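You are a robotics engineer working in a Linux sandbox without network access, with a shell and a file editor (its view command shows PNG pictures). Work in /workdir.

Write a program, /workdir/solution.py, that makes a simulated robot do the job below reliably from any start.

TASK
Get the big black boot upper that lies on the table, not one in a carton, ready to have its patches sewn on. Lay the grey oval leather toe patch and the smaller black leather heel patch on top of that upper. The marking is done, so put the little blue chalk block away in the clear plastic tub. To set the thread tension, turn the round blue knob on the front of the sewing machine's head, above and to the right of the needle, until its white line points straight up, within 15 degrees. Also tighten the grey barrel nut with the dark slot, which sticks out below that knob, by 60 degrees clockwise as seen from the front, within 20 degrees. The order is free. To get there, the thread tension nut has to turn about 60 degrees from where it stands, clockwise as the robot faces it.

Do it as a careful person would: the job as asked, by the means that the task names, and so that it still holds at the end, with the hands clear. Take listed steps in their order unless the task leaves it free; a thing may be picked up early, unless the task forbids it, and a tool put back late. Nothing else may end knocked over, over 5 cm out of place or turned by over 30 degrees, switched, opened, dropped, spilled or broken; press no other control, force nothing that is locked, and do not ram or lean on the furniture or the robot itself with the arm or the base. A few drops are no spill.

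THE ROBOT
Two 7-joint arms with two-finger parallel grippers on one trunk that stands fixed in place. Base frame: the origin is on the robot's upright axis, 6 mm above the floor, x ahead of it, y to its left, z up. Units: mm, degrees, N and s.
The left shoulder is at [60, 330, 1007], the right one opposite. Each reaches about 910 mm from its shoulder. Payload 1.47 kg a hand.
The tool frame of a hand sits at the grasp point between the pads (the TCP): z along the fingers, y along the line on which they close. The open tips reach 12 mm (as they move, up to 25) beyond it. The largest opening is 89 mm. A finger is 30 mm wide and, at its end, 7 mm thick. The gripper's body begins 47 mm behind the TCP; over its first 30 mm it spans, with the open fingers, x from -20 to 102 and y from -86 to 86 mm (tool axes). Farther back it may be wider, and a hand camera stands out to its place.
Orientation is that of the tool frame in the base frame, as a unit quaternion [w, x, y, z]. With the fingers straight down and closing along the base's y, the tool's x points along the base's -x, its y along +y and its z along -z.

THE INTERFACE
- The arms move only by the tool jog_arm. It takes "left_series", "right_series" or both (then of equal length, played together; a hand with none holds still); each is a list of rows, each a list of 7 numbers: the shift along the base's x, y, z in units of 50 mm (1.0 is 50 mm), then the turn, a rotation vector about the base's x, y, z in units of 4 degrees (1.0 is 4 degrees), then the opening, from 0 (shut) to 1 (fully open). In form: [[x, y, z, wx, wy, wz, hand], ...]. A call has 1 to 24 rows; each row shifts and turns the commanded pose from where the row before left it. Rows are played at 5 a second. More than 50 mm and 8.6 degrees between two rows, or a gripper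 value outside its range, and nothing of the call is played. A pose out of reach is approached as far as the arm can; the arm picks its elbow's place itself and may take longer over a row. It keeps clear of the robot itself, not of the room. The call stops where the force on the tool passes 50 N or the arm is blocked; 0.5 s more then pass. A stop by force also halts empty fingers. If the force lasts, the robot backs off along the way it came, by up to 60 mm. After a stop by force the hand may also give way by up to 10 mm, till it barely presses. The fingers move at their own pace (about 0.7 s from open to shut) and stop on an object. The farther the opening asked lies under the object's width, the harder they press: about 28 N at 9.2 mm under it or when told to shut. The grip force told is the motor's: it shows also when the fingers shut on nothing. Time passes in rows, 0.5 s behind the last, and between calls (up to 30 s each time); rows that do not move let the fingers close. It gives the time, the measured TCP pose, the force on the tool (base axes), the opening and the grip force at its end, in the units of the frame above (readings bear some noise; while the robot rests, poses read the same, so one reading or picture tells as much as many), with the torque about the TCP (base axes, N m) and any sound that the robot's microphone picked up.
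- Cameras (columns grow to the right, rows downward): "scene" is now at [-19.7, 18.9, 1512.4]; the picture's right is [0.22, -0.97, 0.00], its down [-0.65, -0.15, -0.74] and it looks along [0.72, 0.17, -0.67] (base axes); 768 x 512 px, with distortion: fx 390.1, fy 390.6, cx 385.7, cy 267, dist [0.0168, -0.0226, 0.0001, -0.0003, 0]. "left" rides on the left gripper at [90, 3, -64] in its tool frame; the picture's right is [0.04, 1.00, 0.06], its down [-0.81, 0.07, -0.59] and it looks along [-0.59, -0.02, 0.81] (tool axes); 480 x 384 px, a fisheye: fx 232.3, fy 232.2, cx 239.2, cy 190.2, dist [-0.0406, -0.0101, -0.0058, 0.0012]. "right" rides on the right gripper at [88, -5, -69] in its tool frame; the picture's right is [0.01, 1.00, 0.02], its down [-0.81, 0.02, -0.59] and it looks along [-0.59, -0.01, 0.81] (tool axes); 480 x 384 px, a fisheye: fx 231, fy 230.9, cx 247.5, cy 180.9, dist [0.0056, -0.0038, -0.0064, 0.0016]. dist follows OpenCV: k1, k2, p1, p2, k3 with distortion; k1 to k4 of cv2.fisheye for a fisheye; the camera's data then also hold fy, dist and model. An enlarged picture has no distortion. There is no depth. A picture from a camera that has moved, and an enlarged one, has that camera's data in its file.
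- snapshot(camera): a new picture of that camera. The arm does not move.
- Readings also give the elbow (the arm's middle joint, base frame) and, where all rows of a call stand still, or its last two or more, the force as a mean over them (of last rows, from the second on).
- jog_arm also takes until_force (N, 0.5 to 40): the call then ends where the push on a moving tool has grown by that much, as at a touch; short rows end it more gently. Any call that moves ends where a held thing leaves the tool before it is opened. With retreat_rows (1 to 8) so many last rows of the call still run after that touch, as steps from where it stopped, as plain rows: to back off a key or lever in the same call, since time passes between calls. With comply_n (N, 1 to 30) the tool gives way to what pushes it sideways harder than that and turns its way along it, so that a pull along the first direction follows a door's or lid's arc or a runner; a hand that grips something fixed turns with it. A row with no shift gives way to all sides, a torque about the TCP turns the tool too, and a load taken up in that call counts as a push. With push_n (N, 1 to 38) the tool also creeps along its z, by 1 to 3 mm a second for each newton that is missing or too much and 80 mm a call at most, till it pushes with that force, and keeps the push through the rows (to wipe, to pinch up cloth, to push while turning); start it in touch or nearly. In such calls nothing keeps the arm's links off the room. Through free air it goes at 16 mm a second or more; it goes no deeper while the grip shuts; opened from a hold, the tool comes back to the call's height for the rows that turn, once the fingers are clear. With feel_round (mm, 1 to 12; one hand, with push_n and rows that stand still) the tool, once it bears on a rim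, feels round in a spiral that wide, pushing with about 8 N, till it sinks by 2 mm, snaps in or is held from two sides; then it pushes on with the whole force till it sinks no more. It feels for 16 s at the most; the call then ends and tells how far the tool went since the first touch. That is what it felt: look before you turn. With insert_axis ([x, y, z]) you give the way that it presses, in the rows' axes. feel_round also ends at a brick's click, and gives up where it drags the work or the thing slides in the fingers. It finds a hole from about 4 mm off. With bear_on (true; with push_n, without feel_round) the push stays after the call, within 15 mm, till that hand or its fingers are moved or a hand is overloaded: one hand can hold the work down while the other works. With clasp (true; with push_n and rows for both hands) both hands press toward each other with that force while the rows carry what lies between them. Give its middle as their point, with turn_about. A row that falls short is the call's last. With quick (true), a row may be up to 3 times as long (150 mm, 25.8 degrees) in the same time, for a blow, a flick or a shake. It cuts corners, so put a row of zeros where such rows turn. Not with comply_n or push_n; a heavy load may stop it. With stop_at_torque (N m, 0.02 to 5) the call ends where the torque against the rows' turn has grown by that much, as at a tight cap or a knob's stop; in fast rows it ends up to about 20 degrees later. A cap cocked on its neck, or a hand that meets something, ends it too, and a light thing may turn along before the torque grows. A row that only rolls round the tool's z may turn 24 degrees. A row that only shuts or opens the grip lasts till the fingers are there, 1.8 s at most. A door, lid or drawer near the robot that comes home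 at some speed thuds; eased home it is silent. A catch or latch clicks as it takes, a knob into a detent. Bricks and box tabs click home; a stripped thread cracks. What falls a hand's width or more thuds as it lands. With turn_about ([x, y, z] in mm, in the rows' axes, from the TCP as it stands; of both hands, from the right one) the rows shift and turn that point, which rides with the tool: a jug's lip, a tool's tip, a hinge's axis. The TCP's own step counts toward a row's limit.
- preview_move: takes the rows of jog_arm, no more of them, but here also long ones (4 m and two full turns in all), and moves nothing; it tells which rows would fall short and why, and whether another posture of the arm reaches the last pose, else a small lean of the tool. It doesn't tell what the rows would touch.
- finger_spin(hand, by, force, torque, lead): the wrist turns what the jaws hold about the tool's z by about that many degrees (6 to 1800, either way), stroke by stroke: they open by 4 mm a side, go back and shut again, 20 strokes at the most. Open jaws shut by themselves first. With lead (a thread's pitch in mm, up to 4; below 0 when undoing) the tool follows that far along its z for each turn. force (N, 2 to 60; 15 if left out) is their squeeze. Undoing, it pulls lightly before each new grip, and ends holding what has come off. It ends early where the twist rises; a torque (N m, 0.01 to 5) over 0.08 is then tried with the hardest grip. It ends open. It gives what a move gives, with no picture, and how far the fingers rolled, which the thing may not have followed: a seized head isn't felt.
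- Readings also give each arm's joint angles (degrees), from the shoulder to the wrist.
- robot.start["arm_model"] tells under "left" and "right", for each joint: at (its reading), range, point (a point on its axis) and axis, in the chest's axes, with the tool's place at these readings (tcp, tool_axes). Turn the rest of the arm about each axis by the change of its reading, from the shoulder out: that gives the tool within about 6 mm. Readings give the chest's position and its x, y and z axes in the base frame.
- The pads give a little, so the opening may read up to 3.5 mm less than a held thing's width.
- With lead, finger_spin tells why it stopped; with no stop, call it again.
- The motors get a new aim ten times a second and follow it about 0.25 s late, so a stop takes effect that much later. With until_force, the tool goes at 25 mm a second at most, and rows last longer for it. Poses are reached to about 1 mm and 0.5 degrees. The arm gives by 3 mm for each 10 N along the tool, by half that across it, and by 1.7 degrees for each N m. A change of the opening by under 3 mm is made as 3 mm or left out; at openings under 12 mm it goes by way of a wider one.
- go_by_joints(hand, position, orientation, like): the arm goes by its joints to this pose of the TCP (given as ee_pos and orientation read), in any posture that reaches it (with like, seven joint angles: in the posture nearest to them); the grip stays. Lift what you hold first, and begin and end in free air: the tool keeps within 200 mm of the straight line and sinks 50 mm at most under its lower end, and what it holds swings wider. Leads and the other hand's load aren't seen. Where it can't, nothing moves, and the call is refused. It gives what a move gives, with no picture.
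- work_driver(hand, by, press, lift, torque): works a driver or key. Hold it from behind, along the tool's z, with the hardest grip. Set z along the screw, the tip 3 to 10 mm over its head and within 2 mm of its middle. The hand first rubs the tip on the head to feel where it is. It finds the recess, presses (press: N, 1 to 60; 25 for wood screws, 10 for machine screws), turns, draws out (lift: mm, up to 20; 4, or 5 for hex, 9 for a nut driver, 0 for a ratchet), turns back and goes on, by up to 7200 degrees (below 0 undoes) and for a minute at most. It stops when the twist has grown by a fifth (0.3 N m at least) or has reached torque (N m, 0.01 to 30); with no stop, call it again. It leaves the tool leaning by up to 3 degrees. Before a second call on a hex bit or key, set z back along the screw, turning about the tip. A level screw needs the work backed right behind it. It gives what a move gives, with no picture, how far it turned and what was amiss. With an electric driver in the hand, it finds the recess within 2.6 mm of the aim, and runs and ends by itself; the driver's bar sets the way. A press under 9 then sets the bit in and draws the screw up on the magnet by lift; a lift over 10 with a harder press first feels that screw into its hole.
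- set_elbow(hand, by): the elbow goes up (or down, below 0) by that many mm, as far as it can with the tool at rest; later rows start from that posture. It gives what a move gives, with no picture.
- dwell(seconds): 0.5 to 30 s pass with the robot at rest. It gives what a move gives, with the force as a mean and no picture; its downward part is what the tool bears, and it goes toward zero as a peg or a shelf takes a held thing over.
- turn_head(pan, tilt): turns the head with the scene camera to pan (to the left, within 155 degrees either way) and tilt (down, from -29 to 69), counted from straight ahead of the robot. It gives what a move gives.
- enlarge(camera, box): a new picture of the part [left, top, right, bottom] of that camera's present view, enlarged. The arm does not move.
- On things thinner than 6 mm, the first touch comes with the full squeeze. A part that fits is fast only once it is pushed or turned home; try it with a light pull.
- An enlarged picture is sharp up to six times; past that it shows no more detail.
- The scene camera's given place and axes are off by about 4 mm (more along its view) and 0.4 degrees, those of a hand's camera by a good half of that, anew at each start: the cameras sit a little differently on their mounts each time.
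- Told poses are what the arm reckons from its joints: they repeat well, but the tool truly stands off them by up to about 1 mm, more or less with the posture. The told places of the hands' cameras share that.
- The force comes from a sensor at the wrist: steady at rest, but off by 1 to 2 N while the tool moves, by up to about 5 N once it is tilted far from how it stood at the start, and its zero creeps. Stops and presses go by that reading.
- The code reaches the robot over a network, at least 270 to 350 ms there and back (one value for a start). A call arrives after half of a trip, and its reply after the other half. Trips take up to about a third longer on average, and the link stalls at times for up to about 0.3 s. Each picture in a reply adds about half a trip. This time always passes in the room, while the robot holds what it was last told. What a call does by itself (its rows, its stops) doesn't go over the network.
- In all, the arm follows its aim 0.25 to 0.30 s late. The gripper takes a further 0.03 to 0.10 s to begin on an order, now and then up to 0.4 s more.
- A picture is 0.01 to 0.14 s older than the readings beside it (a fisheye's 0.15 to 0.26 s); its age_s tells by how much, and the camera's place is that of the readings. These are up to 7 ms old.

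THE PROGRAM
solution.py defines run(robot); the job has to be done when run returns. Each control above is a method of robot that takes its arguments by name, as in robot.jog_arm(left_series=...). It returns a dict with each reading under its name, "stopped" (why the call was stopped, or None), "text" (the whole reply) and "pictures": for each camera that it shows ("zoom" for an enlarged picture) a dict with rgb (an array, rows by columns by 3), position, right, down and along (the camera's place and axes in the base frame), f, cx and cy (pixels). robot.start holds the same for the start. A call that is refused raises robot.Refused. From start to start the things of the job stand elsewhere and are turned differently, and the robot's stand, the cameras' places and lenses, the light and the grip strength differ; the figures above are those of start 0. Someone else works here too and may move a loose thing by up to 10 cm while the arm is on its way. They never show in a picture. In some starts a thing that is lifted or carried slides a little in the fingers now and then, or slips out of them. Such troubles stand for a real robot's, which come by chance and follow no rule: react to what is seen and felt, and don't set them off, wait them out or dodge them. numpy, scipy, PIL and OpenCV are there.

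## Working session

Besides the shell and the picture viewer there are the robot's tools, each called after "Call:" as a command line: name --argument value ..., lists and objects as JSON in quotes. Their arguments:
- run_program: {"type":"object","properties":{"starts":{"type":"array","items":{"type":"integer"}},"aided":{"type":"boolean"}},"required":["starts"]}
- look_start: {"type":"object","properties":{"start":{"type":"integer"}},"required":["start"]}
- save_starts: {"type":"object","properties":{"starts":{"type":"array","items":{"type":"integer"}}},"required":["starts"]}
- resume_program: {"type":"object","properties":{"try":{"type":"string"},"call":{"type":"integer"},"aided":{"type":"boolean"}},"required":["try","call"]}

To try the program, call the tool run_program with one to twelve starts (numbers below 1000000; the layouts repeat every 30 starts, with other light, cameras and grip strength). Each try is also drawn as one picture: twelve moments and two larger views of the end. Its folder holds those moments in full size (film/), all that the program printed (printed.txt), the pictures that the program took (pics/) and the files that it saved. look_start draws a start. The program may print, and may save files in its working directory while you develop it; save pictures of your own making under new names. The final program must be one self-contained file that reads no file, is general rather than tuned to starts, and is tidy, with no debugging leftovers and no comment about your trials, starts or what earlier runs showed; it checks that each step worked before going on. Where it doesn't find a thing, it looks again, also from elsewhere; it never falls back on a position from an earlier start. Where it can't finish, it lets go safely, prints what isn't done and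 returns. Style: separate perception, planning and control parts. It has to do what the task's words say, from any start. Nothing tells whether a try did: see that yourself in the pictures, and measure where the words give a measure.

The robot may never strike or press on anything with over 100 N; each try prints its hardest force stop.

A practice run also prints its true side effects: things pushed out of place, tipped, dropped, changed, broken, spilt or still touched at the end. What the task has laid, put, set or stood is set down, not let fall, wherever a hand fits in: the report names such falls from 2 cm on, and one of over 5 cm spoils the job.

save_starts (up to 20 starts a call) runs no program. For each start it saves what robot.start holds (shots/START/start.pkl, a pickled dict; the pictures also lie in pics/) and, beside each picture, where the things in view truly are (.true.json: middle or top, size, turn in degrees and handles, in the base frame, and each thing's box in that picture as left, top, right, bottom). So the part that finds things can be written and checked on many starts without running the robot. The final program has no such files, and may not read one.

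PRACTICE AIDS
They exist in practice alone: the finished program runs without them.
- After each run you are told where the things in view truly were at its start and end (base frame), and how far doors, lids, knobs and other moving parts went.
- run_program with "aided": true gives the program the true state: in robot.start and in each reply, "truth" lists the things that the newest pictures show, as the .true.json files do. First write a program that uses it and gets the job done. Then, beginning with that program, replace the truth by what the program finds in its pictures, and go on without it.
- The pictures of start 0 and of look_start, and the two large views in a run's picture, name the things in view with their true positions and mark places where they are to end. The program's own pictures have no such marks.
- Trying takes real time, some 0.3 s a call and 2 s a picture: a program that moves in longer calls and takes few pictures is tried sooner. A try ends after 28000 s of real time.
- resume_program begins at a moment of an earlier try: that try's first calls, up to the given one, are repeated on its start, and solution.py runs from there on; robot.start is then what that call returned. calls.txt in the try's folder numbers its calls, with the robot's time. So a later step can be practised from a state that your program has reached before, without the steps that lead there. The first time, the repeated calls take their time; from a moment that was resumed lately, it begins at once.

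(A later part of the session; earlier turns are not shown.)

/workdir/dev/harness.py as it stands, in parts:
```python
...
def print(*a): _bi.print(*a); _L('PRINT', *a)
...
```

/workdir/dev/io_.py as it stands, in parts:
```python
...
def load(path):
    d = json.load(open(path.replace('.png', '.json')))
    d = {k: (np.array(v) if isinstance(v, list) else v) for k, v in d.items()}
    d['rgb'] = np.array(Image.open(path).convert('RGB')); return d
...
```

```bash
cd /workdir && cat dev/harness.py dev/lg.sh dev/t5.py dev/t2.py dev/io_.py dev/mont.py; ls runs | tail -20; ls shots
```

```text
# ---------------------------------------------------------------- dev harness
import functools, time as _time, traceback as _tb, builtins as _bi
np.set_printoptions(precision=1, suppress=True, linewidth=200)
_log = open('log.txt', 'w'); _S = {'truth': {}, 'n': 0}
def _L(*a): _bi.print(*a, file=_log, flush=True)
def print(*a): _bi.print(*a); _L('PRINT', *a)
def _fmt(v):
    if isinstance(v, Pose): return 'Pose(%s z%s x%s)' % (v.p, np.array2string(v.R[:, 2], precision=2), np.array2string(v.R[:, 0], precision=2))
    if isinstance(v, Sheet): return 'Sheet(%s h%.0f a%.0f)' % (v.centre, v.heading, v.area)
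    if isinstance(v, Chalk): return 'Chalk(%s h%.0f %s)' % (v.pose.p, bearing(v.pose.R[:, 0]), v.size)
    if isinstance(v, Tub): return 'Tub(%s %.3f)' % (v.centre, v.scale)
    if isinstance(v, Plan): return 'Plan(%s q%s %s .. %s)' % (v.hand, np.round(v.posture), _fmt(v.poses[0]), _fmt(v.poses[-1]))
    if isinstance(v, (list, tuple)): return '[' + ', '.join(_fmt(x) for x in v) + ']'
    if isinstance(v, float): return '%.1f' % v
    return str(v)
def _wrap(f):
    @functools.wraps(f)
    def g(*a, **k):
        t = _time.process_time()
        try: r = f(*a, **k)
        except Trouble as e: _L('  !', f.__name__, 'TROUBLE', e); raise
        _L('  >', f.__name__, _fmt(r), '(%.1fs)' % (_time.process_time() - t), globals().get('DEBUG') or ''); globals().get('DEBUG', {}).clear(); return r
    return g
for _n in list(globals()):
    if _n.startswith(('find_', 'read_')): globals()[_n] = _wrap(globals()[_n])
for _n in dir(Planner):
    if _n.startswith('plan_') or _n == 'route': setattr(Planner, _n, _wrap(getattr(Planner, _n)))
for _c in [c for c in list(globals().values()) if isinstance(c, type) and (c.__name__.endswith('Task'))]:
    for _n, _f in list(vars(_c).items()):
        if callable(_f) and not _n.startswith('_') and _n not in ('still_to_turn',) and not isinstance(_f, staticmethod): setattr(_c, _n, _wrap(_f))
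_call = Rig.call
def _traced(self, tool, **a):
    _S['n'] += 1
    rep = _call(self, tool, **a)
    h = a.get('hand') or ('left' if 'left_series' in a else 'right' if 'right_series' in a else None)
    opts = {k: v for k, v in a.items() if not k.endswith('series') and k not in ('position', 'orientation', 'like', 'hand')}
    if h:
        ex = [l for l in rep['text'].split('\n') if not l.startswith(('left_', 'right_', 'chest', 'head', 'clock', 'truth')) and 'joints allow' not in l]
        _L('%d t=%.0f' % (_S['n'], rep['clock']), tool[:3], h[0], self.pose(h).p, 'F', rep[h + '_ft_force'], 'w', rep[h + '_grip_width'], 'q', np.round(rep[h + '_joint angles']).astype(int), opts or '', ' | '.join(ex)[:200])
    else: _L('%d' % _S['n'], tool, opts)
    for t in rep.get('truth') or []:
        n = t['name']
        if any(w in n for w in ('patch', 'chalk', 'tub', 'knob', 'tension nut', 'at the machine')):
            key = (tuple(t['centre']), t.get('now'), t.get('lies_open'), t.get('tilt'))
            if _S['truth'].get(n) != key and self.frame is not BASE:
                _S['truth'][n] = key
                _L('     TRUE', n, self.frame.inverse().place(t['centre']), {k: t[k] for k in ('now', 'lies_open', 'yaw', 'tilt') if k in t}, np.round(self.frame.inverse().place(t['own_corners'])).astype(int).tolist() if 'patch' in n else '')
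    return rep
Rig.call = _traced
_run = run
def run(robot):
    try: _run(robot)
    except Exception:
        _L(_tb.format_exc()); _bi.print('EXC', _tb.format_exc()[-300:])
#!/bin/bash
# usage: lg.sh run from to
sed 's/the force on the tool changed.*//; s/ q \[[^]]*\]//; s/; the commanded pose.*//' runs/$1/log.txt | cut -c1-${W:-170} | sed -n "/$2/,/$3/p" | grep -v -e ' go_ ' -e '> route' -e enlarge -e snapshot -e '> sight'
import sys; sys.path.insert(0,'dev')
from t2 import *
from io_ import load
np.set_printoptions(precision=1,suppress=True,linewidth=200)
def campose(d): return Pose(np.array(d['position']),np.array([d['right'],d['down'],d['along']]).T)
for run in sys.argv[1:]:
    s=int(run.split('start')[1]); d,T,F=shot(s); I=F.inverse(); true=I.place(T['clear tub']['centre'])[:2]; print(run,true,T['clear tub']['size'])
    tool=Pose(np.array(d['left_ee_pos']),Rotation.from_quat(np.roll(d['left_orientation'],-1)).as_matrix()); tool_in_cam=campose(d['pictures']['left']).inverse()@tool
    for f in sorted(glob.glob(f'runs/{run}/pics/*.png'))[3:]:
        if s==10 and int(f.split('/')[-1][:3])>270: break
        data=load(f); pic=Picture(data,F); tag=f.split('/')[-1][:-4]
        px=pic.pixels(KNOB_FACE)/pic.size
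        if 'zoom' in f and np.abs(px-.5).max()<.2 and np.linalg.norm(pic.eye-KNOB_FACE)<250:
            r=read_knob(pic,KNOB_FACE); print(tag,'knob',r and (r[0],round(r[1])),end='; '); continue
        px=pic.pixels(at_height(true,30))/pic.size
        if np.abs(px-.5).max()>.47 or 'right' in f or np.linalg.norm(pic.eye[:2]-true)>450: continue
        if 'left' in f:
            sp=hand_spheres(89 if pic.eye[2]>300 else 18); pic=Picture(data,F,np.c_[(I@campose(data)@tool_in_cam).place(sp[:,:3]),sp[:,3]])
        t0=time.time(); t=find_tub(pic,true+(7,-9) if 'zoom' in f else None)
        print(tag,'z%d'%pic.eye[2],t and (t.centre-true,round(t.scale,2)),DEBUG.get('tub'),'%.1fs'%(time.time()-t0))
import sys,json,pickle,time,glob; sys.path.insert(0,'dev')
exec(''.join(open(f).read() for f in sorted(glob.glob('src/[a-e]_*.py'))))
np.set_printoptions(precision=0,suppress=True,linewidth=200)
def true_frame(T):
    u=np.array(T['boot upper at the machine']['own_corners']); v=u[2]-u[1]
    yaw=np.degrees(np.arctan2(v[1],v[0])-np.arctan2(139,486)+0.01)
    return Pose(np.array(T['blue pre-tension knob']['pivot'])-368*Z,turn(Z,yaw))
def shot(s):
    T={}
    for c in ['scene','left','right']:
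        for t in json.load(open(f'shots/{s}/pics/000_{c}.true.json'))['things']: T[t['name']]=t
    return pickle.load(open(f'shots/{s}/start.pkl','rb')),T,true_frame(T)
def desc(p): return '(h%.0f l%.0f)'%(bearing(p.R[:,0]),np.degrees(np.arccos(min(1,-p.R[2,2]))))
if __name__=='__main__':
  D=pickle.load(open('runs/009_start0/data.pkl','rb')); upper=find_upper(Picture(D['scene'],true_frame(D['truth'])))
  for s in map(int,sys.argv[1:]):
    d,T,F=shot(s); I=F.inverse(); P=Planner(d); P.bench=F; P.upper=upper
    rest={h:P.resting_posture(h,d['head pan, tilt'][0]) for h in HANDS}
    def show(n,f):
        t=time.time()
        try:
            p=f(); r=P.route(p.hand,rest[p.hand],p.posture); print(s,n,p.hand,p.posture,desc(p.poses[0]),desc(p.poses[-1]),len(r),'%.1fs'%(time.time()-t)); return p
        except Trouble as e: print(s,n,'TROUBLE',e,'%.1fs'%(time.time()-t))
    show('knob',lambda:P.plan_turning(KNOB_FACE,48,rest)); show('nut',lambda:P.plan_turning(NUT_FACE,48,rest))
    seats=[upper.centre + turn(Z, upper.heading)[:2, :2] @ seat for seat in PATCH_SEATS]
    for n,y,seat in (('heel',-78,seats[0]),('toe',-230,seats[1])): show(n,lambda:P.plan_patch(Sheet(None,np.array([-104.,y]),90,5000),seat,rest))
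    show('over',lambda:P.plan_overview(np.array([80.,500]),rest))
    t=T['clear tub']; P.tub=Tub(I.place(t['centre'])[:2],t['size'][2]/77); t=T['blue chalk holder']; c=Chalk(I@Pose(np.array(t['centre']),turn(Z,t['yaw'])),np.array(t['size']))
    p=show('chalk',lambda:P.plan_chalk_grip(c,rest))
    if p:
        t=time.time(); held=Chalk(p.poses[1].inverse()@c.pose,c.size)
        try:
            carry,way=P.plan_chalk_release(p.hand,p.poses[0],held,p.opening-24,p.posture); print(s,'tub',len(carry),desc(way[-1]),'w',p.opening-24,'fall %.0f'%(way[-1].place(held.corner_centres())[:,2].min()-3),'%.1fs'%(time.time()-t))
        except Trouble as e: print(s,'TROUBLE',e)
    if s==0: print(seats, P.arms['left'].pose_at(P.resting_posture('left',0,True)).p)
import json, numpy as np, glob
from PIL import Image
def load(path):
    d = json.load(open(path.replace('.png', '.json')))
    d = {k: (np.array(v) if isinstance(v, list) else v) for k, v in d.items()}
    d['rgb'] = np.array(Image.open(path).convert('RGB')); return d
def save(a, name): Image.fromarray(np.clip(a,0,255).astype(np.uint8)).save('/workdir/pics/' + name)
def mont(ims, cols, name, maxw=1600):
    ims=[np.dstack([i]*3) if i.ndim==2 else i for i in ims]
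    h = max(i.shape[0] for i in ims); w = max(i.shape[1] for i in ims)
    W = np.zeros((h * ((len(ims) + cols - 1) // cols), w * cols, 3), np.uint8)
    for k, i in enumerate(ims): W[h * (k // cols):h * (k // cols) + i.shape[0], w * (k % cols):w * (k % cols) + i.shape[1]] = np.clip(i,0,255)
    im = Image.fromarray(W)
    if im.width > maxw: im = im.resize((maxw, int(im.height * maxw / im.width)), Image.LANCZOS)
    im.save('/workdir/pics/' + name)
import sys
from PIL import Image
out, cols = sys.argv[1], int(sys.argv[2]); fs = sys.argv[3:]
ims=[Image.open(f).convert('RGB') for f in fs]
w=max(i.width for i in ims); h=max(i.height for i in ims)
W=Image.new('RGB',(w*cols,h*((len(ims)+cols-1)//cols)))
for k,i in enumerate(ims): W.paste(i,(w*(k%cols),h*(k//cols)))
if W.width>1600: W=W.resize((1600,int(W.height*1600/W.width)),Image.LANCZOS)
W.save(out)
005_start0
006_start0
007_start0
008_start0
009_start0
009_start15
009_start2
010_start0
011_start0
012_start0
013_start0
014_start0
015_start0
016_start0
016_start4
017_start1
017_start10
017_start15
017_start2
017_start3
0
1
10
11
12
13
14
15
16
17
18
19
2
3
4
5
6
7
8
9
```

View /workdir/start0/pics/000_scene.png

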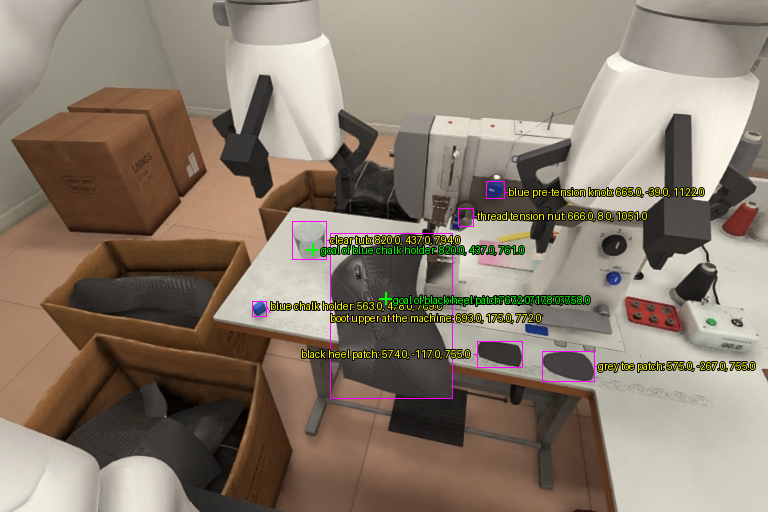

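```bash
cd /workdir && ls runs/017_start3 runs/017_start3/pics | head -120; cat runs/017_start3/printed.txt; W=200 dev/lg.sh 017_start3 '^1 ' 'ZZZ' | head -150
```

```text
runs/017_start3:
calls.txt
film
film.png
log.txt
pics
printed.txt
solution.py

runs/017_start3/pics:
000_left.json
000_left.png
000_right.json
000_right.png
000_scene.json
000_scene.png
013_scene.json
013_scene.png
014_zoom.json
014_zoom.png
024_right.json
024_right.png
026_zoom.json
026_zoom.png
028_right.json
028_right.png
029_zoom.json
029_zoom.png
042_right.json
042_right.png
043_zoom.json
043_zoom.png
048_right.json
048_right.png
049_zoom.json
049_zoom.png
052_right.json
052_right.png
053_zoom.json
053_zoom.png
066_right.json
066_right.png
067_zoom.json
067_zoom.png
078_left.json
078_left.png
079_left.json
079_left.png
080_zoom.json
080_zoom.png
081_left.json
081_left.png
082_zoom.json
082_zoom.png
087_left.json
087_left.png
088_zoom.json
088_zoom.png
095_left.json
095_left.png
097_left.json
097_left.png
103_left.json
103_left.png
105_left.json
105_left.png
106_zoom.json
106_zoom.png
107_left.json
107_left.png
108_zoom.json
108_zoom.png
111_scene.json
111_scene.png
112_zoom.json
112_zoom.png
120_left.json
120_left.png
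124_left.json
124_left.png
129_left.json
129_left.png
131_left.json
131_left.png
133_left.json
133_left.png
142_scene.json
142_scene.png
143_zoom.json
143_zoom.png
149_right.json
149_right.png
152_right.json
152_right.png
157_right.json
157_right.png
159_right.json
159_right.png
161_right.json
161_right.png
172_scene.json
172_scene.png
173_zoom.json
173_zoom.png
1 t=2 jog l [ 336.2  202.  1346.8] F [0.4, 0.0, -0.3] w 88.9  
5 t=11 jog r [ 311.1  -77.8 1306.9] F [0.4, 0.2, -0.2] w 88.9  
9 turn_head {'pan': -1.9, 'tilt': 42}
  > find_bench Pose([723.3 -12.5 763.2] z[0. 0. 1.] x[1.   0.08 0.  ]) (0.0s) 
  > find_bench Pose([726.5 -13.1 761.1] z[0. 0. 1.] x[1.   0.07 0.  ]) (0.0s) 
  > plan_turning Plan(right q[ 46.  24.   0. 111.  52. -58. -34.] Pose([-96.9   0.  368. ] z[1. 0. 0.] x[0. 0. 1.]) .. Pose([-96.9   0.  368. ] z[1. 0. 0.] x[ 0.   -0.64  0.77])) (0.3s) 
     TRUE grey toe patch [-112.4 -224.2   -2.1] {'lies_open': 1.0} [[-142, -270, -2], [-76, -264, -2], [-94, -180, -2], [-138, -184, -2]]
     TRUE boot upper at the machine [  7.6 217.1  14.9] {'lies_open': 0.93} 
     TRUE black heel patch [-113.3  -74.7   -2.1] {'lies_open': 1.0} [[-143, -118, -2], [-83, -118, -2], [-91, -31, -2], [-135, -31, -2]]
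     TRUE blue chalk holder [ -9.5 487.1  10.9] {'yaw': 45.0, 'tilt': 0} 
     TRUE clear tub [121.  528.6  34.9] {'yaw': -2.0, 'tilt': 0} 
     TRUE blue pre-tension knob [-21.3   3.7 364.9] {'now': -70.0} 
     TRUE thread tension nut [-19.9  49.7 293.9] {'now': 0.0} 
17 t=34 jog r [-96.9  -0.  366.8] F [0.2, 1.1, -0.1] w 47.9  
18 t=37 jog r [-97.3  -0.7 367.8] F [0.1, 0.6, -0.3] w 47.9  
21 t=41 jog r [-97.3   0.7 368. ] F [0.0, 0.9, -0.1] w 47.9  
24 t=44 jog r [-73.7   3.2 365.9] F [0.4, 0.8, -0.3] w 0.0  
25 t=47 jog r [-54.1   2.6 366. ] F [-0.4, 0.7, -0.1] w 0.0 {'until_force': 4.0} stopped in row 9 (right hand): 
26 t=48 jog r [-73.9   3.4 365.7] F [0.2, 0.9, -0.1] w 0.0  
  > measure [right, Pose([-96.9   3.3 365.2] z[1. 0. 0.] x[0. 0. 1.]), [-29.6   3.3 365.2], -70.0] (0.4s) 
27 t=49 jog r [-53.3  -0.7 367.3] F [0.2, 0.9, -0.1] w 44.1  
28 t=52 jog r [-33.5   0.5 368.3] F [0.1, 1.0, -0.2] w 44.1 {'until_force': 4.0} 
29 t=53 jog r [-33.6   0.1 368.6] F [-0.5, 0.0, 0.4] w 30.1  
30 t=57 jog r [-33.7  -0.4 368.4] F [0.3, -2.9, -0.5] w 30.1 {'stop_at_torque': 1.2} 
     TRUE blue pre-tension knob [-10.6   0.4 367.7] {'now': -0.4} 
31 t=59 jog r [-33.4   0.7 368.5] F [0.5, 0.9, -0.2] w 43.8  
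     TRUE blue pre-tension knob [-10.6   0.4 367.7] {'now': -0.3} 
32 t=60 jog r [-86.3  -0.  367.5] F [0.4, 0.7, -0.2] w 43.8  
  > stroke None (0.0s) 
  > adjust None (0.1s) 
  > attempt None (0.5s) 
  > plan_turning Plan(right q[ 51.  36.   0. 107.  54. -66. -29.] Pose([-102.9   46.5  296.5] z[1. 0. 0.] x[0. 0. 1.]) .. Pose([-102.9   46.5  296.5] z[1. 0. 0.] x[ 0.   -0.64  0.77])) (0.3s) 
36 t=65 jog r [-102.9   46.7  297.7] F [0.3, 0.6, -0.4] w 47.6  
37 t=67 jog r [-103.2   46.3  296.4] F [0.5, 1.0, -0.5] w 47.6  
40 t=72 jog r [-102.9   46.7  296.5] F [0.0, 0.8, -0.2] w 47.6  
43 t=76 jog r [-79.5  46.2 296.8] F [0.3, 0.8, -0.3] w 0.0  
44 t=79 jog r [-50.8  46.2 297. ] F [-0.6, 0.7, -0.2] w 0.0 {'until_force': 4.0} stopped in row 12 (right hand): 
45 t=80 jog r [-70.6  45.5 297.1] F [0.0, 1.0, -0.4] w 0.0  
  > measure [right, Pose([-102.9   46.7  297.1] z[1. 0. 0.] x[0. 0. 1.]), [-26.3  46.7 297.1], 12.0] (1.9s) 
46 t=82 jog r [-60.4  47.5 297.1] F [0.1, 1.0, -0.2] w 43.8  
47 t=84 jog r [-37.1  46.6 296.8] F [0.2, 0.8, -0.3] w 43.8 {'until_force': 4.0} 
48 t=86 jog r [-37.6  46.6 297.2] F [0.6, 1.0, -0.2] w 25.2  
49 t=89 jog r [-37.7  46.2 297. ] F [-3.3, -1.3, 0.0] w 24.8 {'stop_at_torque': 1.2} 
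     TRUE thread tension nut [ -9.2  46.4 296.7] {'now': 59.8} 
50 t=91 jog r [-36.8  46.5 296.8] F [0.1, 1.1, -0.3] w 43.8  
     TRUE thread tension nut [ -9.2  46.4 296.7] {'now': 59.9} 
51 t=93 jog r [-103.4   46.8  297.3] F [0.2, 1.1, -0.3] w 43.8  
  > stroke None (0.0s) 
  > adjust None (0.8s) 
  > attempt None (2.7s) 
  > plan_overview Plan(left q[-17.  -9.   0. 122.  16.  30. -24.] Pose([-80. 500. 330.] z[ 0.62  0.   -0.79] x[0.79 0.   0.62]) .. Pose([-80. 500. 330.] z[ 0.62  0.   -0.79] x[0.79 0.   0.62])) (0.1s)
60 t=110 jog l [-79.8 500.5 329.3] F [-0.1, 0.2, -0.4] w 88.9  
  > find_chalk Chalk([  3.4 487.3  13. ] h43 [26.  15.7 26. ]) (0.2s) 
  > find_tub Tub([133.8 527.6] 0.949) (0.6s) {'tub': np.float32(0.97455376)}
  > find_chalk Chalk([  1.9 485.9  13.6] h40 [27.2 16.4 27.2]) (0.1s) 
  > find_tub Tub([131.4 526.4] 0.962) (0.3s) {'tub': np.float32(0.9892629)}
  > survey Chalk([  1.9 485.9  13.6] h40 [27.2 16.4 27.2]) (1.4s) 
  > plan_chalk_grip Plan(left q[-13.  37.   0.  77.   0.  66.  32.] Pose([  1.9 485.9 135. ] z[ 0.  0. -1.] x[0.76 0.65 0.  ]) .. Pose([  1.9 485.9  38.6] z[ 0.  0. -1.] x[0.76 0.65 0.  ])) (0.1s) 
67 t=118 jog l [  1.5 486.1 134.8] F [-0.1, -0.1, -0.2] w 40.2  
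68 t=120 jog l [  1.6 486.1  83.8] F [0.3, 0.2, -0.4] w 40.2  
  > find_chalk Chalk([  2.  486.1  13.4] h40 [26.8 16.2 26.8]) (0.1s) 
71 t=124 jog l [  2.4 486.   38.4] F [0.1, -0.1, 0.0] w 40.2 {'until_force': 4.0} 
72 t=126 jog l [  2.5 485.9  38.6] F [0.1, 0.0, 0.1] w 16.8  
  > take [left, Chalk([-0.3 -0.5 25.2] h0 [26.8 16.2 26.8])] (0.2s) 
73 t=129 jog l [  2.5 485.3 133.5] F [0.0, 0.0, -0.5] w 16.8  
     TRUE blue chalk holder [  1.2 483.8 109.7] {'yaw': 45.0, 'tilt': 0} 
  > plan_chalk_release [[Pose([127.2 525.1 131.3] z[ 0.25  0.05 -0.97] x[0.95 0.17 0.26])], [Pose([127.2 525.1 131.3] z[ 0.25  0.05 -0.97] x[0.95 0.17 0.26]), Pose([127.2 525.1 109.3] z[ 0.25  0.05 -0
74 t=131 jog l [127.6 525.2 132.2] F [0.0, 0.0, -0.5] w 16.8  
     TRUE blue chalk holder [132.7 526.2 108.7] {'yaw': 15.0, 'tilt': 15} 
     TRUE blue chalk holder [132.7 526.2 107.7] {'yaw': 15.0, 'tilt': 15} 
  > find_tub Tub([134.1 526.8] 0.956) (0.3s) {'tub': np.float32(0.9591112)}
  > carry_to_tub [Pose([130.  525.5 131.3] z[ 0.25  0.05 -0.97] x[0.95 0.17 0.26]), Pose([130.  525.5 109.3] z[ 0.25  0.05 -0.97] x[0.95 0.17 0.26]), Pose([132.  525.9  79.3] z[ 0.25  0.05 -0.97] x[0.
76 t=137 jog l [141.9 527.6  51.3] F [0.0, 0.0, -0.3] w 16.8 {'until_force': 3.0} 
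     TRUE blue chalk holder [146.9 528.2  23.7] {'yaw': 15.0, 'tilt': 14} 
     TRUE blue chalk holder [145.9 528.3  23.7] {'yaw': 15.0, 'tilt': 14} 
78 t=139 jog l [141.9 527.7  51.7] F [0.0, 0.2, -0.1] w 23.4  
     TRUE blue chalk holder [145.9 528.3  17.7] {'yaw': 14.0, 'tilt': 0} 
     TRUE clear tub [132.6 525.2  37.7] {'yaw': -2.0, 'tilt': 0} 
79 t=142 jog l [129.2 525.2 130.7] F [0.1, -0.1, -0.4] w 23.4  
  > plan_overview Plan(left q[-17.  -9.   0. 122.  16.  30. -24.] Pose([-80. 500. 330.] z[ 0.62  0.   -0.79] x[0.79 0.   0.62]) .. Pose([-80. 500. 330.] z[ 0.62  0.   -0.79] x[0.79 0.   0.62])) (0.1s)
81 t=146 jog l [-80.2 500.  329.8] F [0.3, -0.2, -0.4] w 88.9  
  > find_chalk Chalk([149.7 531.1  13. ] h-173 [26.  15.7 26. ]) (0.2s) 
  > find_tub Tub([135.  527.8] 0.948) (0.5s) {'tub': np.float32(0.976026)}
  > find_chalk Chalk([147.7 529.8  13.7] h-171 [27.4 16.5 27.4]) (0.1s) 
  > find_tub Tub([132.6 526.7] 0.962) (0.3s) {'tub': np.float32(0.98872405)}
  > survey Chalk([147.7 529.8  13.7] h-171 [27.4 16.5 27.4]) (1.3s) 
  > attempt None (3.3s) 
  > find_upper Sheet([ 34.7 229.8] h16 a97446) (0.2s) 
  > find_loose_leather [Sheet([-104.8 -231.7] h-84 a6542), Sheet([-105.2  -79.2] h-89 a5330)] (0.3s) 
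  > find_covered [] (0.1s) 
  > survey [[Sheet([-104.8 -231.7] h-84 a6542), Sheet([-105.2  -79.2] h-89 a5330)], []] (0.6s) 
  > plan_patch Plan(left q[  28.   59.   25.   41.  -22.   82. -131.] Pose([-105.2  -79.2  135. ] z[ 0.  0. -1.] x[-1.   -0.01  0.  ]) .. Pose([  3.7 229.4  63.4] z[ 0.34 -0.03 -0.94] x[-0.94  0.07 -0
95 t=171 jog l [-105.   -81.2  136.2] F [-0.2, 0.3, -0.1] w 58.1  
96 t=172 jog l [-104.8  -79.4  135.3] F [0.0, 0.1, -0.4] w 58.1  
  > find_loose_leather [Sheet([-104.2  -80.6] h90 a5000), Sheet([-104.7 -216.6] h-73 a4354)] (0.1s) 
  > stand_over [Plan(left q[  28.   59.   25.   41.  -22.   82. -131.] Pose([-105.2  -79.2  135. ] z[ 0.  0. -1.] x[-1.   -0.01  0.  ]) .. Pose([  3.7 229.4  63.4] z[ 0.34 -0.03 -0.94] x[-0.94  0.07 -
98 t=174 jog l [-104.3  -80.7   38.5] F [0.0, 0.1, -0.2] w 58.1  
99 t=177 jog l [-104.1  -80.5   22.9] F [0.2, 0.1, 0.5] w 58.1 {'until_force': 3.0} stopped in row 8 (left hand): 
     TRUE black heel patch [-101.7  -78.1    0.7] {'lies_open': 1.0} [[-132, -121, 1], [-73, -121, 1], [-80, -35, 1], [-124, -34, 1]]
101 t=182 jog l [-102.   -82.2   27.2] F [0.5, -0.2, 10.4] w 11.9 {'push_n': 10} 
     TRUE black heel patch [-100.   -82.2    6.7] {'lies_open': 0.64} [[-131, -104, 1], [-71, -106, 1], [-78, -59, 1], [-121, -60, 1]]
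  > fold_up None (0.0s) 
102 t=184 jog l [-107.2  -77.5   60.2] F [-0.1, 0.2, -0.3] w 11.2  
     TRUE black heel patch [-105.7  -77.8   34.7] {'lies_open': 0.21} [[-136, -84, 20], [-77, -85, 17], [-84, -70, 17], [-127, -73, 18]]
103 t=185 jog l [-105.3  -78.8   70.5] F [-0.1, 0.1, -0.6] w 11.2  
     TRUE black heel patch [-103.8  -78.9   45.7] {'lies_open': 0.19} [[-134, -85, 30], [-75, -86, 27], [-81, -73, 27], [-125, -74, 28]]
105 t=189 jog l [-22.1 199.6 134.4] F [-0.1, 0.0, -0.8] w 11.2  
     TRUE black heel patch [-11.  198.  111.7] {'lies_open': 0.2} [[-35, 195, 86], [21, 189, 104], [16, 203, 102], [-25, 204, 88]]
     TRUE black heel patch [-11.1 197.  112.7] {'lies_open': 0.22} [[-34, 194, 87], [21, 188, 105], [16, 202, 103], [-25, 204, 89]]
107 t=191 jog l [  4.3 229.1 135.8] F [-0.1, 0.2, -0.6] w 11.2  
     TRUE black heel patch [ 15.3 228.1 112.7] {'lies_open': 0.2} [[-8, 224, 88], [48, 218, 106], [43, 233, 104], [2, 234, 89]]
  > find_height 48.0 (0.1s) {'height': np.float32(0.5094121)}
109 t=193 jog l [  3.5 229.2  98.9] F [0.0, 0.1, -0.2] w 11.2  
     TRUE black heel patch [ 14.3 228.2  75.7] {'lies_open': 0.2} [[-9, 224, 51], [47, 218, 69], [42, 232, 67], [1, 234, 52]]
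110 t=196 jog l [  3.4 229.1  79.5] F [-0.1, 0.3, 0.0] w 39.9  
     TRUE boot upper at the machine [ 17.3 214.9  16.7] {'lies_open': 0.93} 
     TRUE black heel patch [ 12.9 223.3  64.7] {'lies_open': 0.63} [[-14, 200, 38], [44, 197, 50], [41, 245, 67], [0, 248, 52]]
111 t=198 jog l [  3.4 229.3  79.7] F [-0.2, 0.2, -0.4] w 71.8  
     TRUE boot upper at the machine [ 17.2 213.9  16.7] {'lies_open': 0.93} 
     TRUE black heel patch [ 16.  210.   41.7] {'lies_open': 1.0} [[-18, 171, 33], [41, 168, 24], [42, 249, 53], [-1, 253, 56]]
112 t=200 jog l [-19.2 230.7 134.9] F [0.1, 0.1, -0.5] w 88.9  
  > lay None (4.0s) 
  > find_upper Sheet([ 34.7 230.6] h15 a97638) (0.2s) 
  > find_loose_leather [Sheet([-104.8 -231.6] h-84 a6537)] (0.3s) 
  > find_covered [Sheet([  4.1 202.3] h40 a1878)] (0.1s) 
  > survey [[Sheet([-104.8 -231.6] h-84 a6537)], [Sheet([  4.1 202.3] h40 a1878)]] (0.6s) 
  > plan_patch Plan(right q[ -32.   33.   50.   97.  -28.   63. -164.] Pose([-104.8 -231.6  135. ] z[ 0.  0. -1.] x[-0.99 -0.11  0.  ]) .. Pose([-85.1 181.8  64.5] z[ 0.17  0.04 -0.98] x[-0.95 -0.25 -
120 t=218 jog r [-104.9 -232.1  134.8] F [0.4, 0.0, 0.5] w 57.7  
  > find_loose_leather [Sheet([-104.5 -230.7] h-84 a6526), Sheet([ -46.8 -282.4] h-90 a400)] (0.1s) 
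  > stand_over [Plan(right q[ -32.   33.   50.   97.  -28.   63. -164.] Pose([-104.8 -231.6  135. ] z[ 0.  0. -1.] x[-0.99 -0.11  0.  ]) .. Pose([-85.1 181.8  64.5] z[ 0.17  0.04 -0.98] x[-0.95 -0.25 
122 t=220 jog r [-104.3 -231.    39.5] F [0.2, -0.2, 0.6] w 57.7  
123 t=223 jog r [-103.9 -231.6   23.3] F [0.5, 0.0, 1.6] w 57.7 {'until_force': 3.0} stopped in row 9 (right hand): 
125 t=229 jog r [-101.8 -230.4   27.3] F [1.0, -0.1, 10.4] w 11.9 {'push_n': 10} 
     TRUE grey toe patch [ -98.9 -229.7    7.7] {'lies_open': 0.65} [[-131, -255, 1], [-65, -249, 1], [-78, -206, 1], [-122, -209, 1]]
  > fold_up None (0.0s) 
126 t=231 jog r [-107.5 -232.4   63.6] F [0.6, 0.3, 0.6] w 11.5  
     TRUE grey toe patch [-106.1 -232.2   36.7] {'lies_open': 0.24} [[-139, -244, 23], [-73, -237, 21], [-83, -222, 23], [-127, -228, 21]]
127 t=232 jog r [-105.3 -231.7   70. ] F [0.6, 0.2, 0.4] w 11.5  
     TRUE grey toe patch [-103.  -231.4   42.7] {'lies_open': 0.23} [[-137, -243, 30], [-71, -236, 27], [-80, -221, 29], [-125, -227, 27]]
129 t=236 jog r [-110.6  152.4  133.5] F [0.5, 0.0, 0.1] w 11.5  
     TRUE grey toe patch [-104.5  154.8  107.7] {'lies_open': 0.23} [[-133, 139, 88], [-69, 155, 97], [-81, 168, 98], [-123, 156, 88]]
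     TRUE grey toe patch [-104.5  153.8  107.7] {'lies_open': 0.23} [[-133, 139, 88], [-69, 154, 98], [-81, 168, 98], [-123, 155, 88]]
131 t=238 jog r [-85.  181.5 134.8] F [0.5, 0.3, 0.2] w 11.5  
     TRUE grey toe patch [-78.3 182.9 108.7] {'lies_open': 0.24} [[-106, 168, 89], [-43, 184, 99], [-56, 197, 99], [-97, 184, 89]]
     TRUE grey toe patch [-78.3 182.9 108.7] {'lies_open': 0.23} [[-107, 167, 89], [-43, 184, 99], [-55, 197, 99], [-97, 184, 90]]
  > find_height 30.0 (0.1s) {'height': np.float32(0.702813)}
133 t=241 jog r [-84.6 181.6  83.3] F [0.6, 0.5, 1.0] w 11.5  
     TRUE grey toe patch [-78.2 183.9  57.7] {'lies_open': 0.24} [[-106, 168, 38], [-43, 184, 47], [-55, 197, 48], [-97, 185, 38]]
     TRUE boot upper at the machine [ 16.3 215.   16.7] {'lies_open': 0.93} 
     TRUE black heel patch [ 16.  211.   40.7] {'lies_open': 1.0} [[-18, 171, 31], [40, 168, 23], [42, 249, 52], [-2, 253, 55]]
```

```bash
cd /workdir && W=200 dev/lg.sh 017_start3 '^133 ' 'ZZZ'; echo; grep -n -e find_covered -e find_height -e 'find_upper' -e PRINT runs/017_start10/log.txt | cut -c1-200; python3 - <<'E'
import json
d=json.load(open('shots/0/pics/000_scene.true.json'))
for t in d['things']: print({k:v for k,v in t.items() if k not in ('own_corners',)})
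print([k for k in d if k!='things'])
E
```

```text
133 t=241 jog r [-84.6 181.6  83.3] F [0.6, 0.5, 1.0] w 11.5  
     TRUE grey toe patch [-78.2 183.9  57.7] {'lies_open': 0.24} [[-106, 168, 38], [-43, 184, 47], [-55, 197, 48], [-97, 185, 38]]
     TRUE boot upper at the machine [ 16.3 215.   16.7] {'lies_open': 0.93} 
     TRUE black heel patch [ 16.  211.   40.7] {'lies_open': 1.0} [[-18, 171, 31], [40, 168, 23], [42, 249, 52], [-2, 253, 55]]
134 t=244 jog r [-85.6 182.1  62.8] F [0.6, 0.3, 1.2] w 40.2  
     TRUE grey toe patch [-79.5 181.   44.7] {'lies_open': 0.66} [[-104, 149, 25], [-40, 163, 35], [-59, 208, 40], [-101, 197, 29]]
     TRUE boot upper at the machine [ 14.5 217.1  14.7] {'lies_open': 0.93} 
     TRUE black heel patch [ 13.1 212.2  37.7] {'lies_open': 1.0} [[-21, 174, 27], [38, 168, 22], [40, 251, 50], [-4, 256, 52]]
135 t=247 jog r [-85.3 182.1  62.3] F [0.6, 0.3, 0.6] w 72.1  
     TRUE grey toe patch [-76.8 176.8  32.7] {'lies_open': 1.0} [[-101, 129, 25], [-36, 141, 30], [-62, 222, 39], [-106, 214, 30]]
     TRUE boot upper at the machine [ 13.5 217.2  15.7] {'lies_open': 0.92} 
     TRUE black heel patch [ 12.1 212.3  40.7] {'lies_open': 1.0} [[-22, 174, 32], [37, 169, 23], [39, 251, 52], [-5, 256, 55]]
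136 t=249 jog r [-99.  177.5 135.1] F [0.4, -0.1, 0.6] w 88.9  
  > lay None (3.4s) 
  > find_upper Sheet([ 33.5 233.7] h14 a96752) (0.2s) 
  > find_loose_leather [] (0.3s) 
  > find_covered [Sheet([-85.2 184.4] h68 a10048), Sheet([  2.2 203.5] h29 a2498), Sheet([ 46.6 298.4] h14 a2458), Sheet([-20.2 288.6] h59 a1242)] (0.1s) 
  > survey [[], [Sheet([-85.2 184.4] h68 a10048), Sheet([  2.2 203.5] h29 a2498), Sheet([ 46.6 298.4] h14 a2458), Sheet([-20.2 288.6] h59 a1242)]] (0.6s) 
  > attempt None (9.1s) 

34:PRINT RETRY turning the blue knob's line straight up its mark is not to be seen
43:PRINT RETRY turning the blue knob's line straight up its mark is not to be seen
54:PRINT RETRY turning the blue knob's line straight up its mark is not to be seen
65:PRINT RETRY turning the blue knob's line straight up its mark is not to be seen
76:PRINT RETRY turning the blue knob's line straight up its mark is not to be seen
87:PRINT RETRY turning the blue knob's line straight up its mark is not to be seen
98:PRINT RETRY turning the blue knob's line straight up its mark is not to be seen
109:PRINT RETRY turning the blue knob's line straight up its mark is not to be seen
110:PRINT Not done: turning the blue knob's line straight up (its mark is not to be seen).
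164:PRINT RETRY tightening the tension nut it is still 46 degrees off
241:PRINT RETRY putting the chalk into the tub the chalk is no longer where it was
312:PRINT RETRY putting the chalk into the tub the chalk lies beside the tub
421:PRINT RETRY putting the chalk into the tub the tub is not to be seen
471:PRINT RETRY putting the chalk into the tub stopped in row 4 (left hand): the arm was blocked; the commanded pose is now the measured one
521:PRINT RETRY putting the chalk into the tub the tub is not to be seen
575:PRINT RETRY putting the chalk into the tub the chalk is no longer where it was
617:PRINT RETRY putting the chalk into the tub the chalk is not to be seen
665:PRINT RETRY putting the chalk into the tub the chalk is not to be seen
666:PRINT Not done: putting the chalk into the tub (the chalk is not to be seen).
673:  > find_upper Sheet([ 24.7 238.5] h12 a93510) (0.1s) 
676:  > find_covered [] (0.1s) 
705:  > find_height 50.0 (0.1s) {'height': np.float32(0.50586796)}
725:  > find_upper Sheet([ 24.1 238.8] h11 a93048) (0.2s) 
728:  > find_covered [Sheet([-13.3 243. ] h74 a5584)] (0.1s) 
757:  > find_height 28.0 (0.1s) {'height': np.float32(0.517273)}
778:  > find_upper Sheet([ 22.8 238.7] h10 a92002) (0.2s) 
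781:  > find_covered [Sheet([-97.1 201.6] h-48 a7633), Sheet([-14.6 246.4] h76 a5693), Sheet([143.5 313.4] h-49 a2159)] (0.1s) 
{'name': 'grey toe patch', 'centre': [575.0, -267.0, 755.0], 'corners': [[612.0, -307.0, 755.0], [588.0, -219.0, 755.0], [548.0, -227.0, 755.0], [546.0, -313.0, 755.0]], 'top_z': 755.0, 'lies_open': 1.0, 'box': [542, 351, 594, 381]}
{'name': 'boot upper at the machine', 'centre': [693.0, 175.0, 772.0], 'corners': [[945.0, 115.0, 759.0], [821.0, 320.0, 755.0], [461.0, 227.0, 700.0], [459.0, -24.0, 714.0]], 'top_z': 811.0, 'lies_open': 0.93, 'box': [330, 233, 452, 398]}
{'name': 'black heel patch', 'centre': [574.0, -117.0, 755.0], 'corners': [[604.0, -161.0, 755.0], [595.0, -74.0, 755.0], [552.0, -74.0, 755.0], [544.0, -161.0, 755.0]], 'top_z': 755.0, 'lies_open': 1.0, 'box': [477, 341, 522, 367]}
{'name': 'blue chalk holder', 'centre': [563.0, 478.0, 769.0], 'size': [30.0, 18.0, 30.0], 'yaw': 151.0, 'tilt': 0, 'foot_top_z': [754.0, 784.0], 'box': [252, 301, 266, 316]}
{'name': 'clear tub', 'centre': [820.0, 437.0, 794.0], 'size': [96.0, 94.0, 79.0], 'yaw': -152.0, 'tilt': 0, 'foot_top_z': [754.0, 833.0], 'box': [292, 221, 326, 259]}
{'name': 'blue pre-tension knob', 'centre': [665.0, -39.0, 1122.0], 'handles': [[664.0, -39.0, 1122.0]], 'moves': 'turns', 'axis': [1.0, 0.01, 0.0], 'pivot': [677.0, -39.0, 1122.0], 'now': -70.0, 'shut_open': [-90.0, 90.0], 'box': [486, 181, 504, 198]}
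{'name': 'thread tension nut', 'centre': [666.0, 8.0, 1051.0], 'handles': [[659.0, 8.0, 1051.0]], 'moves': 'turns', 'axis': [1.0, 0.01, 0.0], 'pivot': [679.0, 8.0, 1051.0], 'now': 0.0, 'shut_open': [-90.0, 90.0], 'box': [458, 208, 473, 226]}
{'name': 'counter reset key', 'centre': [672.0, -260.0, 1114.0], 'moves': 'slides', 'axis': [1.0, 0.01, 0.0], 'now': -0.0, 'shut_open': [0.0, 2.0]}
['time_s']
```

View /workdir/runs/017_start3/film.png

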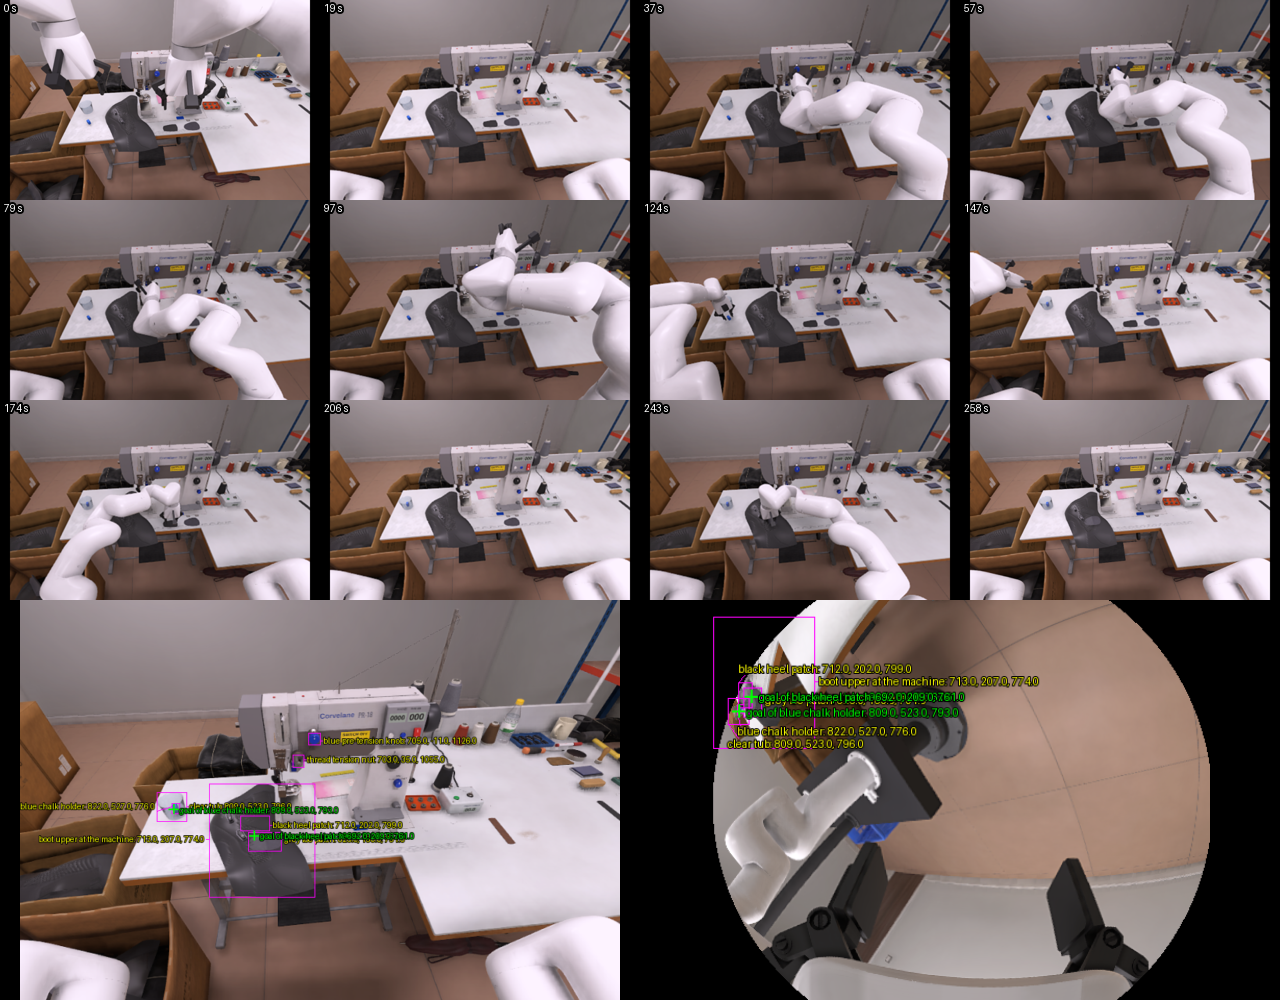

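```bash
cd /workdir && python3 dev/t5.py 017_start10 017_start3 016_start0 016_start4 2>&1 | cut -c1-260; python3 dev/mont.py pics/m1.png 3 runs/017_start10/pics/{213,216,218}_left.png runs/017_start3/pics/{078,095,097}_left.png
```

```text
017_start10 [319.7 561.1] [96.0, 94.0, 79.0]
024_zoom knob (array([-19. ,   0.9, 369.1]), -70); 029_zoom knob (array([-19. ,   0.6, 369.2]), -70); 035_zoom knob (array([-19. ,   0.6, 369.3]), -70); 041_zoom knob (array([-19. ,   0.7, 369.3]), -70); 047_zoom knob (array([-19. ,   0.8, 369.4]), -70); 053_z
143_left z431 (array([4.6, 2.3]), np.float64(1.03)) 1.0 0.9s
145_left z431 (array([4.7, 2.3]), np.float64(1.03)) 1.0 0.9s
149_left z430 (array([4.7, 2.2]), np.float64(1.03)) 0.97 1.0s
150_left z430 (array([4.2, 2.1]), np.float64(1.03)) 0.99 0.9s
152_left z430 (array([3.8, 2. ]), np.float64(1.03)) 0.99 0.9s
164_left z431 (array([4.6, 1.6]), np.float64(1.03)) 1.0 0.9s
165_left z431 (array([4.6, 1.6]), np.float64(1.03)) 1.0 0.9s
167_left z431 (array([4.5, 1.8]), np.float64(1.03)) 1.0 0.9s
190_left z431 (array([4.4, 1.9]), np.float64(1.02)) 1.0 1.0s
191_left z431 (array([4.5, 1.9]), np.float64(1.02)) 1.0 0.9s
193_left z431 (array([4.5, 1.9]), np.float64(1.02)) 1.0 0.9s
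195_zoom z431 (array([3. , 0.5]), np.float64(1.02)) 1.0 0.4s
197_left z431 (array([4.6, 2.1]), np.float64(1.03)) 1.0 1.0s
198_left z431 (array([4.6, 2.1]), np.float64(1.03)) 1.0 0.9s
200_left z431 (array([4.3, 1.9]), np.float64(1.02)) 1.0 0.9s
201_zoom z431 (array([2.9, 0.9]), np.float64(1.02)) 1.0 0.4s
213_left z239 None 0.56 0.9s
216_left z230 (array([23.8,  1.6]), np.float64(1.01)) 0.65 0.9s
218_left z151 None 0.56 0.9s
225_left z430 (array([3. , 1.6]), np.float64(1.03)) 1.0 1.0s
226_left z430 (array([3.1, 1.6]), np.float64(1.03)) 1.0 0.9s
227_zoom z430 (array([1.2, 0.2]), np.float64(1.02)) 1.0 0.4s
228_left z430 (array([2.9, 1.6]), np.float64(1.03)) 1.0 0.9s
232_left z431 (array([1.6, 1.1]), np.float64(1.03)) 0.96 0.9s
233_left z431 (array([1.6, 1.1]), np.float64(1.03)) 0.95 0.9s
234_zoom z431 (array([-0.5, -0.3]), np.float64(1.02)) 0.94 0.4s
235_left z431 (array([1.1, 1.4]), np.float64(1.02)) 0.96 1.0s
258_left z431 (array([2.5, 1.6]), np.float64(1.03)) 1.0 0.9s
259_left z431 (array([2.5, 1.6]), np.float64(1.03)) 1.0 0.9s
260_zoom z431 (array([1.1, 0.2]), np.float64(1.02)) 1.0 0.4s
261_left z431 (array([2.6, 1.6]), np.float64(1.03)) 1.0 0.9s
265_left z431 (array([0.9, 1.2]), np.float64(1.01)) 0.99 1.0s
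266_left z431 (array([0.9, 1. ]), np.float64(1.01)) 0.99 0.9s
267_zoom z431 (array([-0.6, -0.6]), np.float64(1.02)) 0.94 0.4s
268_left z431 (array([0.8, 0.9]), np.float64(1.02)) 0.99 0.9s
017_start3 [132.7 524.2] [91.0, 89.0, 75.0]
026_zoom knob (array([-19. ,  -3.2, 368.4]), -70); 029_zoom knob (array([-19. ,  -1.1, 370.9]), -70); 043_zoom knob (array([-19. ,  -3.1, 368.7]), 0); 078_left z440 (array([2.3, 2.3]), np.float64(0.95)) 0.97 0.9s
079_left z440 (array([1.8, 2.4]), np.float64(0.95)) 0.97 0.9s
081_left z440 (array([1.9, 2.4]), np.float64(0.95)) 0.98 0.9s
082_zoom z440 (array([-0.1,  1.1]), np.float64(0.96)) 0.99 0.5s
095_left z222 (array([2.5, 1.5]), np.float64(0.96)) 0.95 0.8s
097_left z141 (array([3., 1.]), np.float64(0.95)) 0.7 0.9s
103_left z440 (array([3.4, 2.5]), np.float64(0.95)) 0.98 0.8s
105_left z440 (array([3.5, 2.3]), np.float64(0.95)) 0.98 0.9s
106_zoom z440 (array([1. , 1.2]), np.float64(0.96)) 0.99 0.5s
107_left z440 (array([3.5, 2.7]), np.float64(0.95)) 0.97 0.9s
108_zoom z440 (array([1.2, 1.4]), np.float64(0.96)) 0.99 0.5s
131_left z168 (array([ 0.8, -2.1]), np.float64(0.93)) 0.81 0.9s
133_left z169 (array([ 0.1, 13.2]), np.float64(0.99)) 0.69 0.8s
016_start0 [147.8 474.5] [96.0, 94.0, 79.0]
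091_left z438 (array([2.3, 0.2]), np.float64(1.0)) 0.92 0.9s
092_left z438 (array([ 2.2, -0.1]), np.float64(1.0)) 0.93 0.9s
094_left z438 (array([2.2, 0.3]), np.float64(1.0)) 0.93 0.9s
095_zoom z438 (array([-2.1, -0.2]), np.float64(1.03)) 0.95 0.5s
107_left z224 (array([-2. , -0.4]), np.float64(1.05)) 0.89 0.9s
110_left z140 (array([-1.5, -0.5]), np.float64(1.05)) 0.62 0.9s
116_left z437 (array([4.5, 0.5]), np.float64(1.0)) 0.92 0.9s
117_left z437 (array([ 4.6, -0.2]), np.float64(1.0)) 0.92 0.9s
118_zoom z437 (array([-0.1, -0.8]), np.float64(1.03)) 0.96 0.5s
119_left z437 (array([4.6, 0.4]), np.float64(1.0)) 0.93 0.9s
120_zoom z437 (array([-0.1, -0.7]), np.float64(1.03)) 0.95 0.4s
016_start4 [ 78.5 529.3] [93.0, 90.0, 76.0]
091_left z439 (array([-1. ,  3.1]), np.float64(0.99)) 0.97 0.9s
093_left z439 (array([-2.1,  3.1]), np.float64(0.99)) 0.97 0.9s
095_left z439 (array([-2.5,  3.2]), np.float64(0.98)) 0.96 0.9s
096_zoom z439 (array([-3.5,  1.9]), np.float64(0.99)) 0.98 0.5s
101_left z150 (array([ 2.3, -2.3]), np.float64(0.98)) 0.94 0.9s
108_left z228 (array([-1.7,  1.8]), np.float64(1.0)) 0.92 0.9s
111_left z146 (array([-0.4,  1.6]), np.float64(1.0)) 0.76 0.9s
117_left z437 (array([-0.6,  3.5]), np.float64(0.99)) 0.97 0.9s
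118_left z437 (array([-0.5,  3.5]), np.float64(0.99)) 0.97 0.9s
119_zoom z437 (array([-1.8,  2.6]), np.float64(0.99)) 0.98 0.5s
120_left z437 (array([-0.5,  3.5]), np.float64(0.99)) 0.97 0.9s
121_zoom z437 (array([-1.8,  2.7]), np.float64(0.99)) 0.98 0.5s
```

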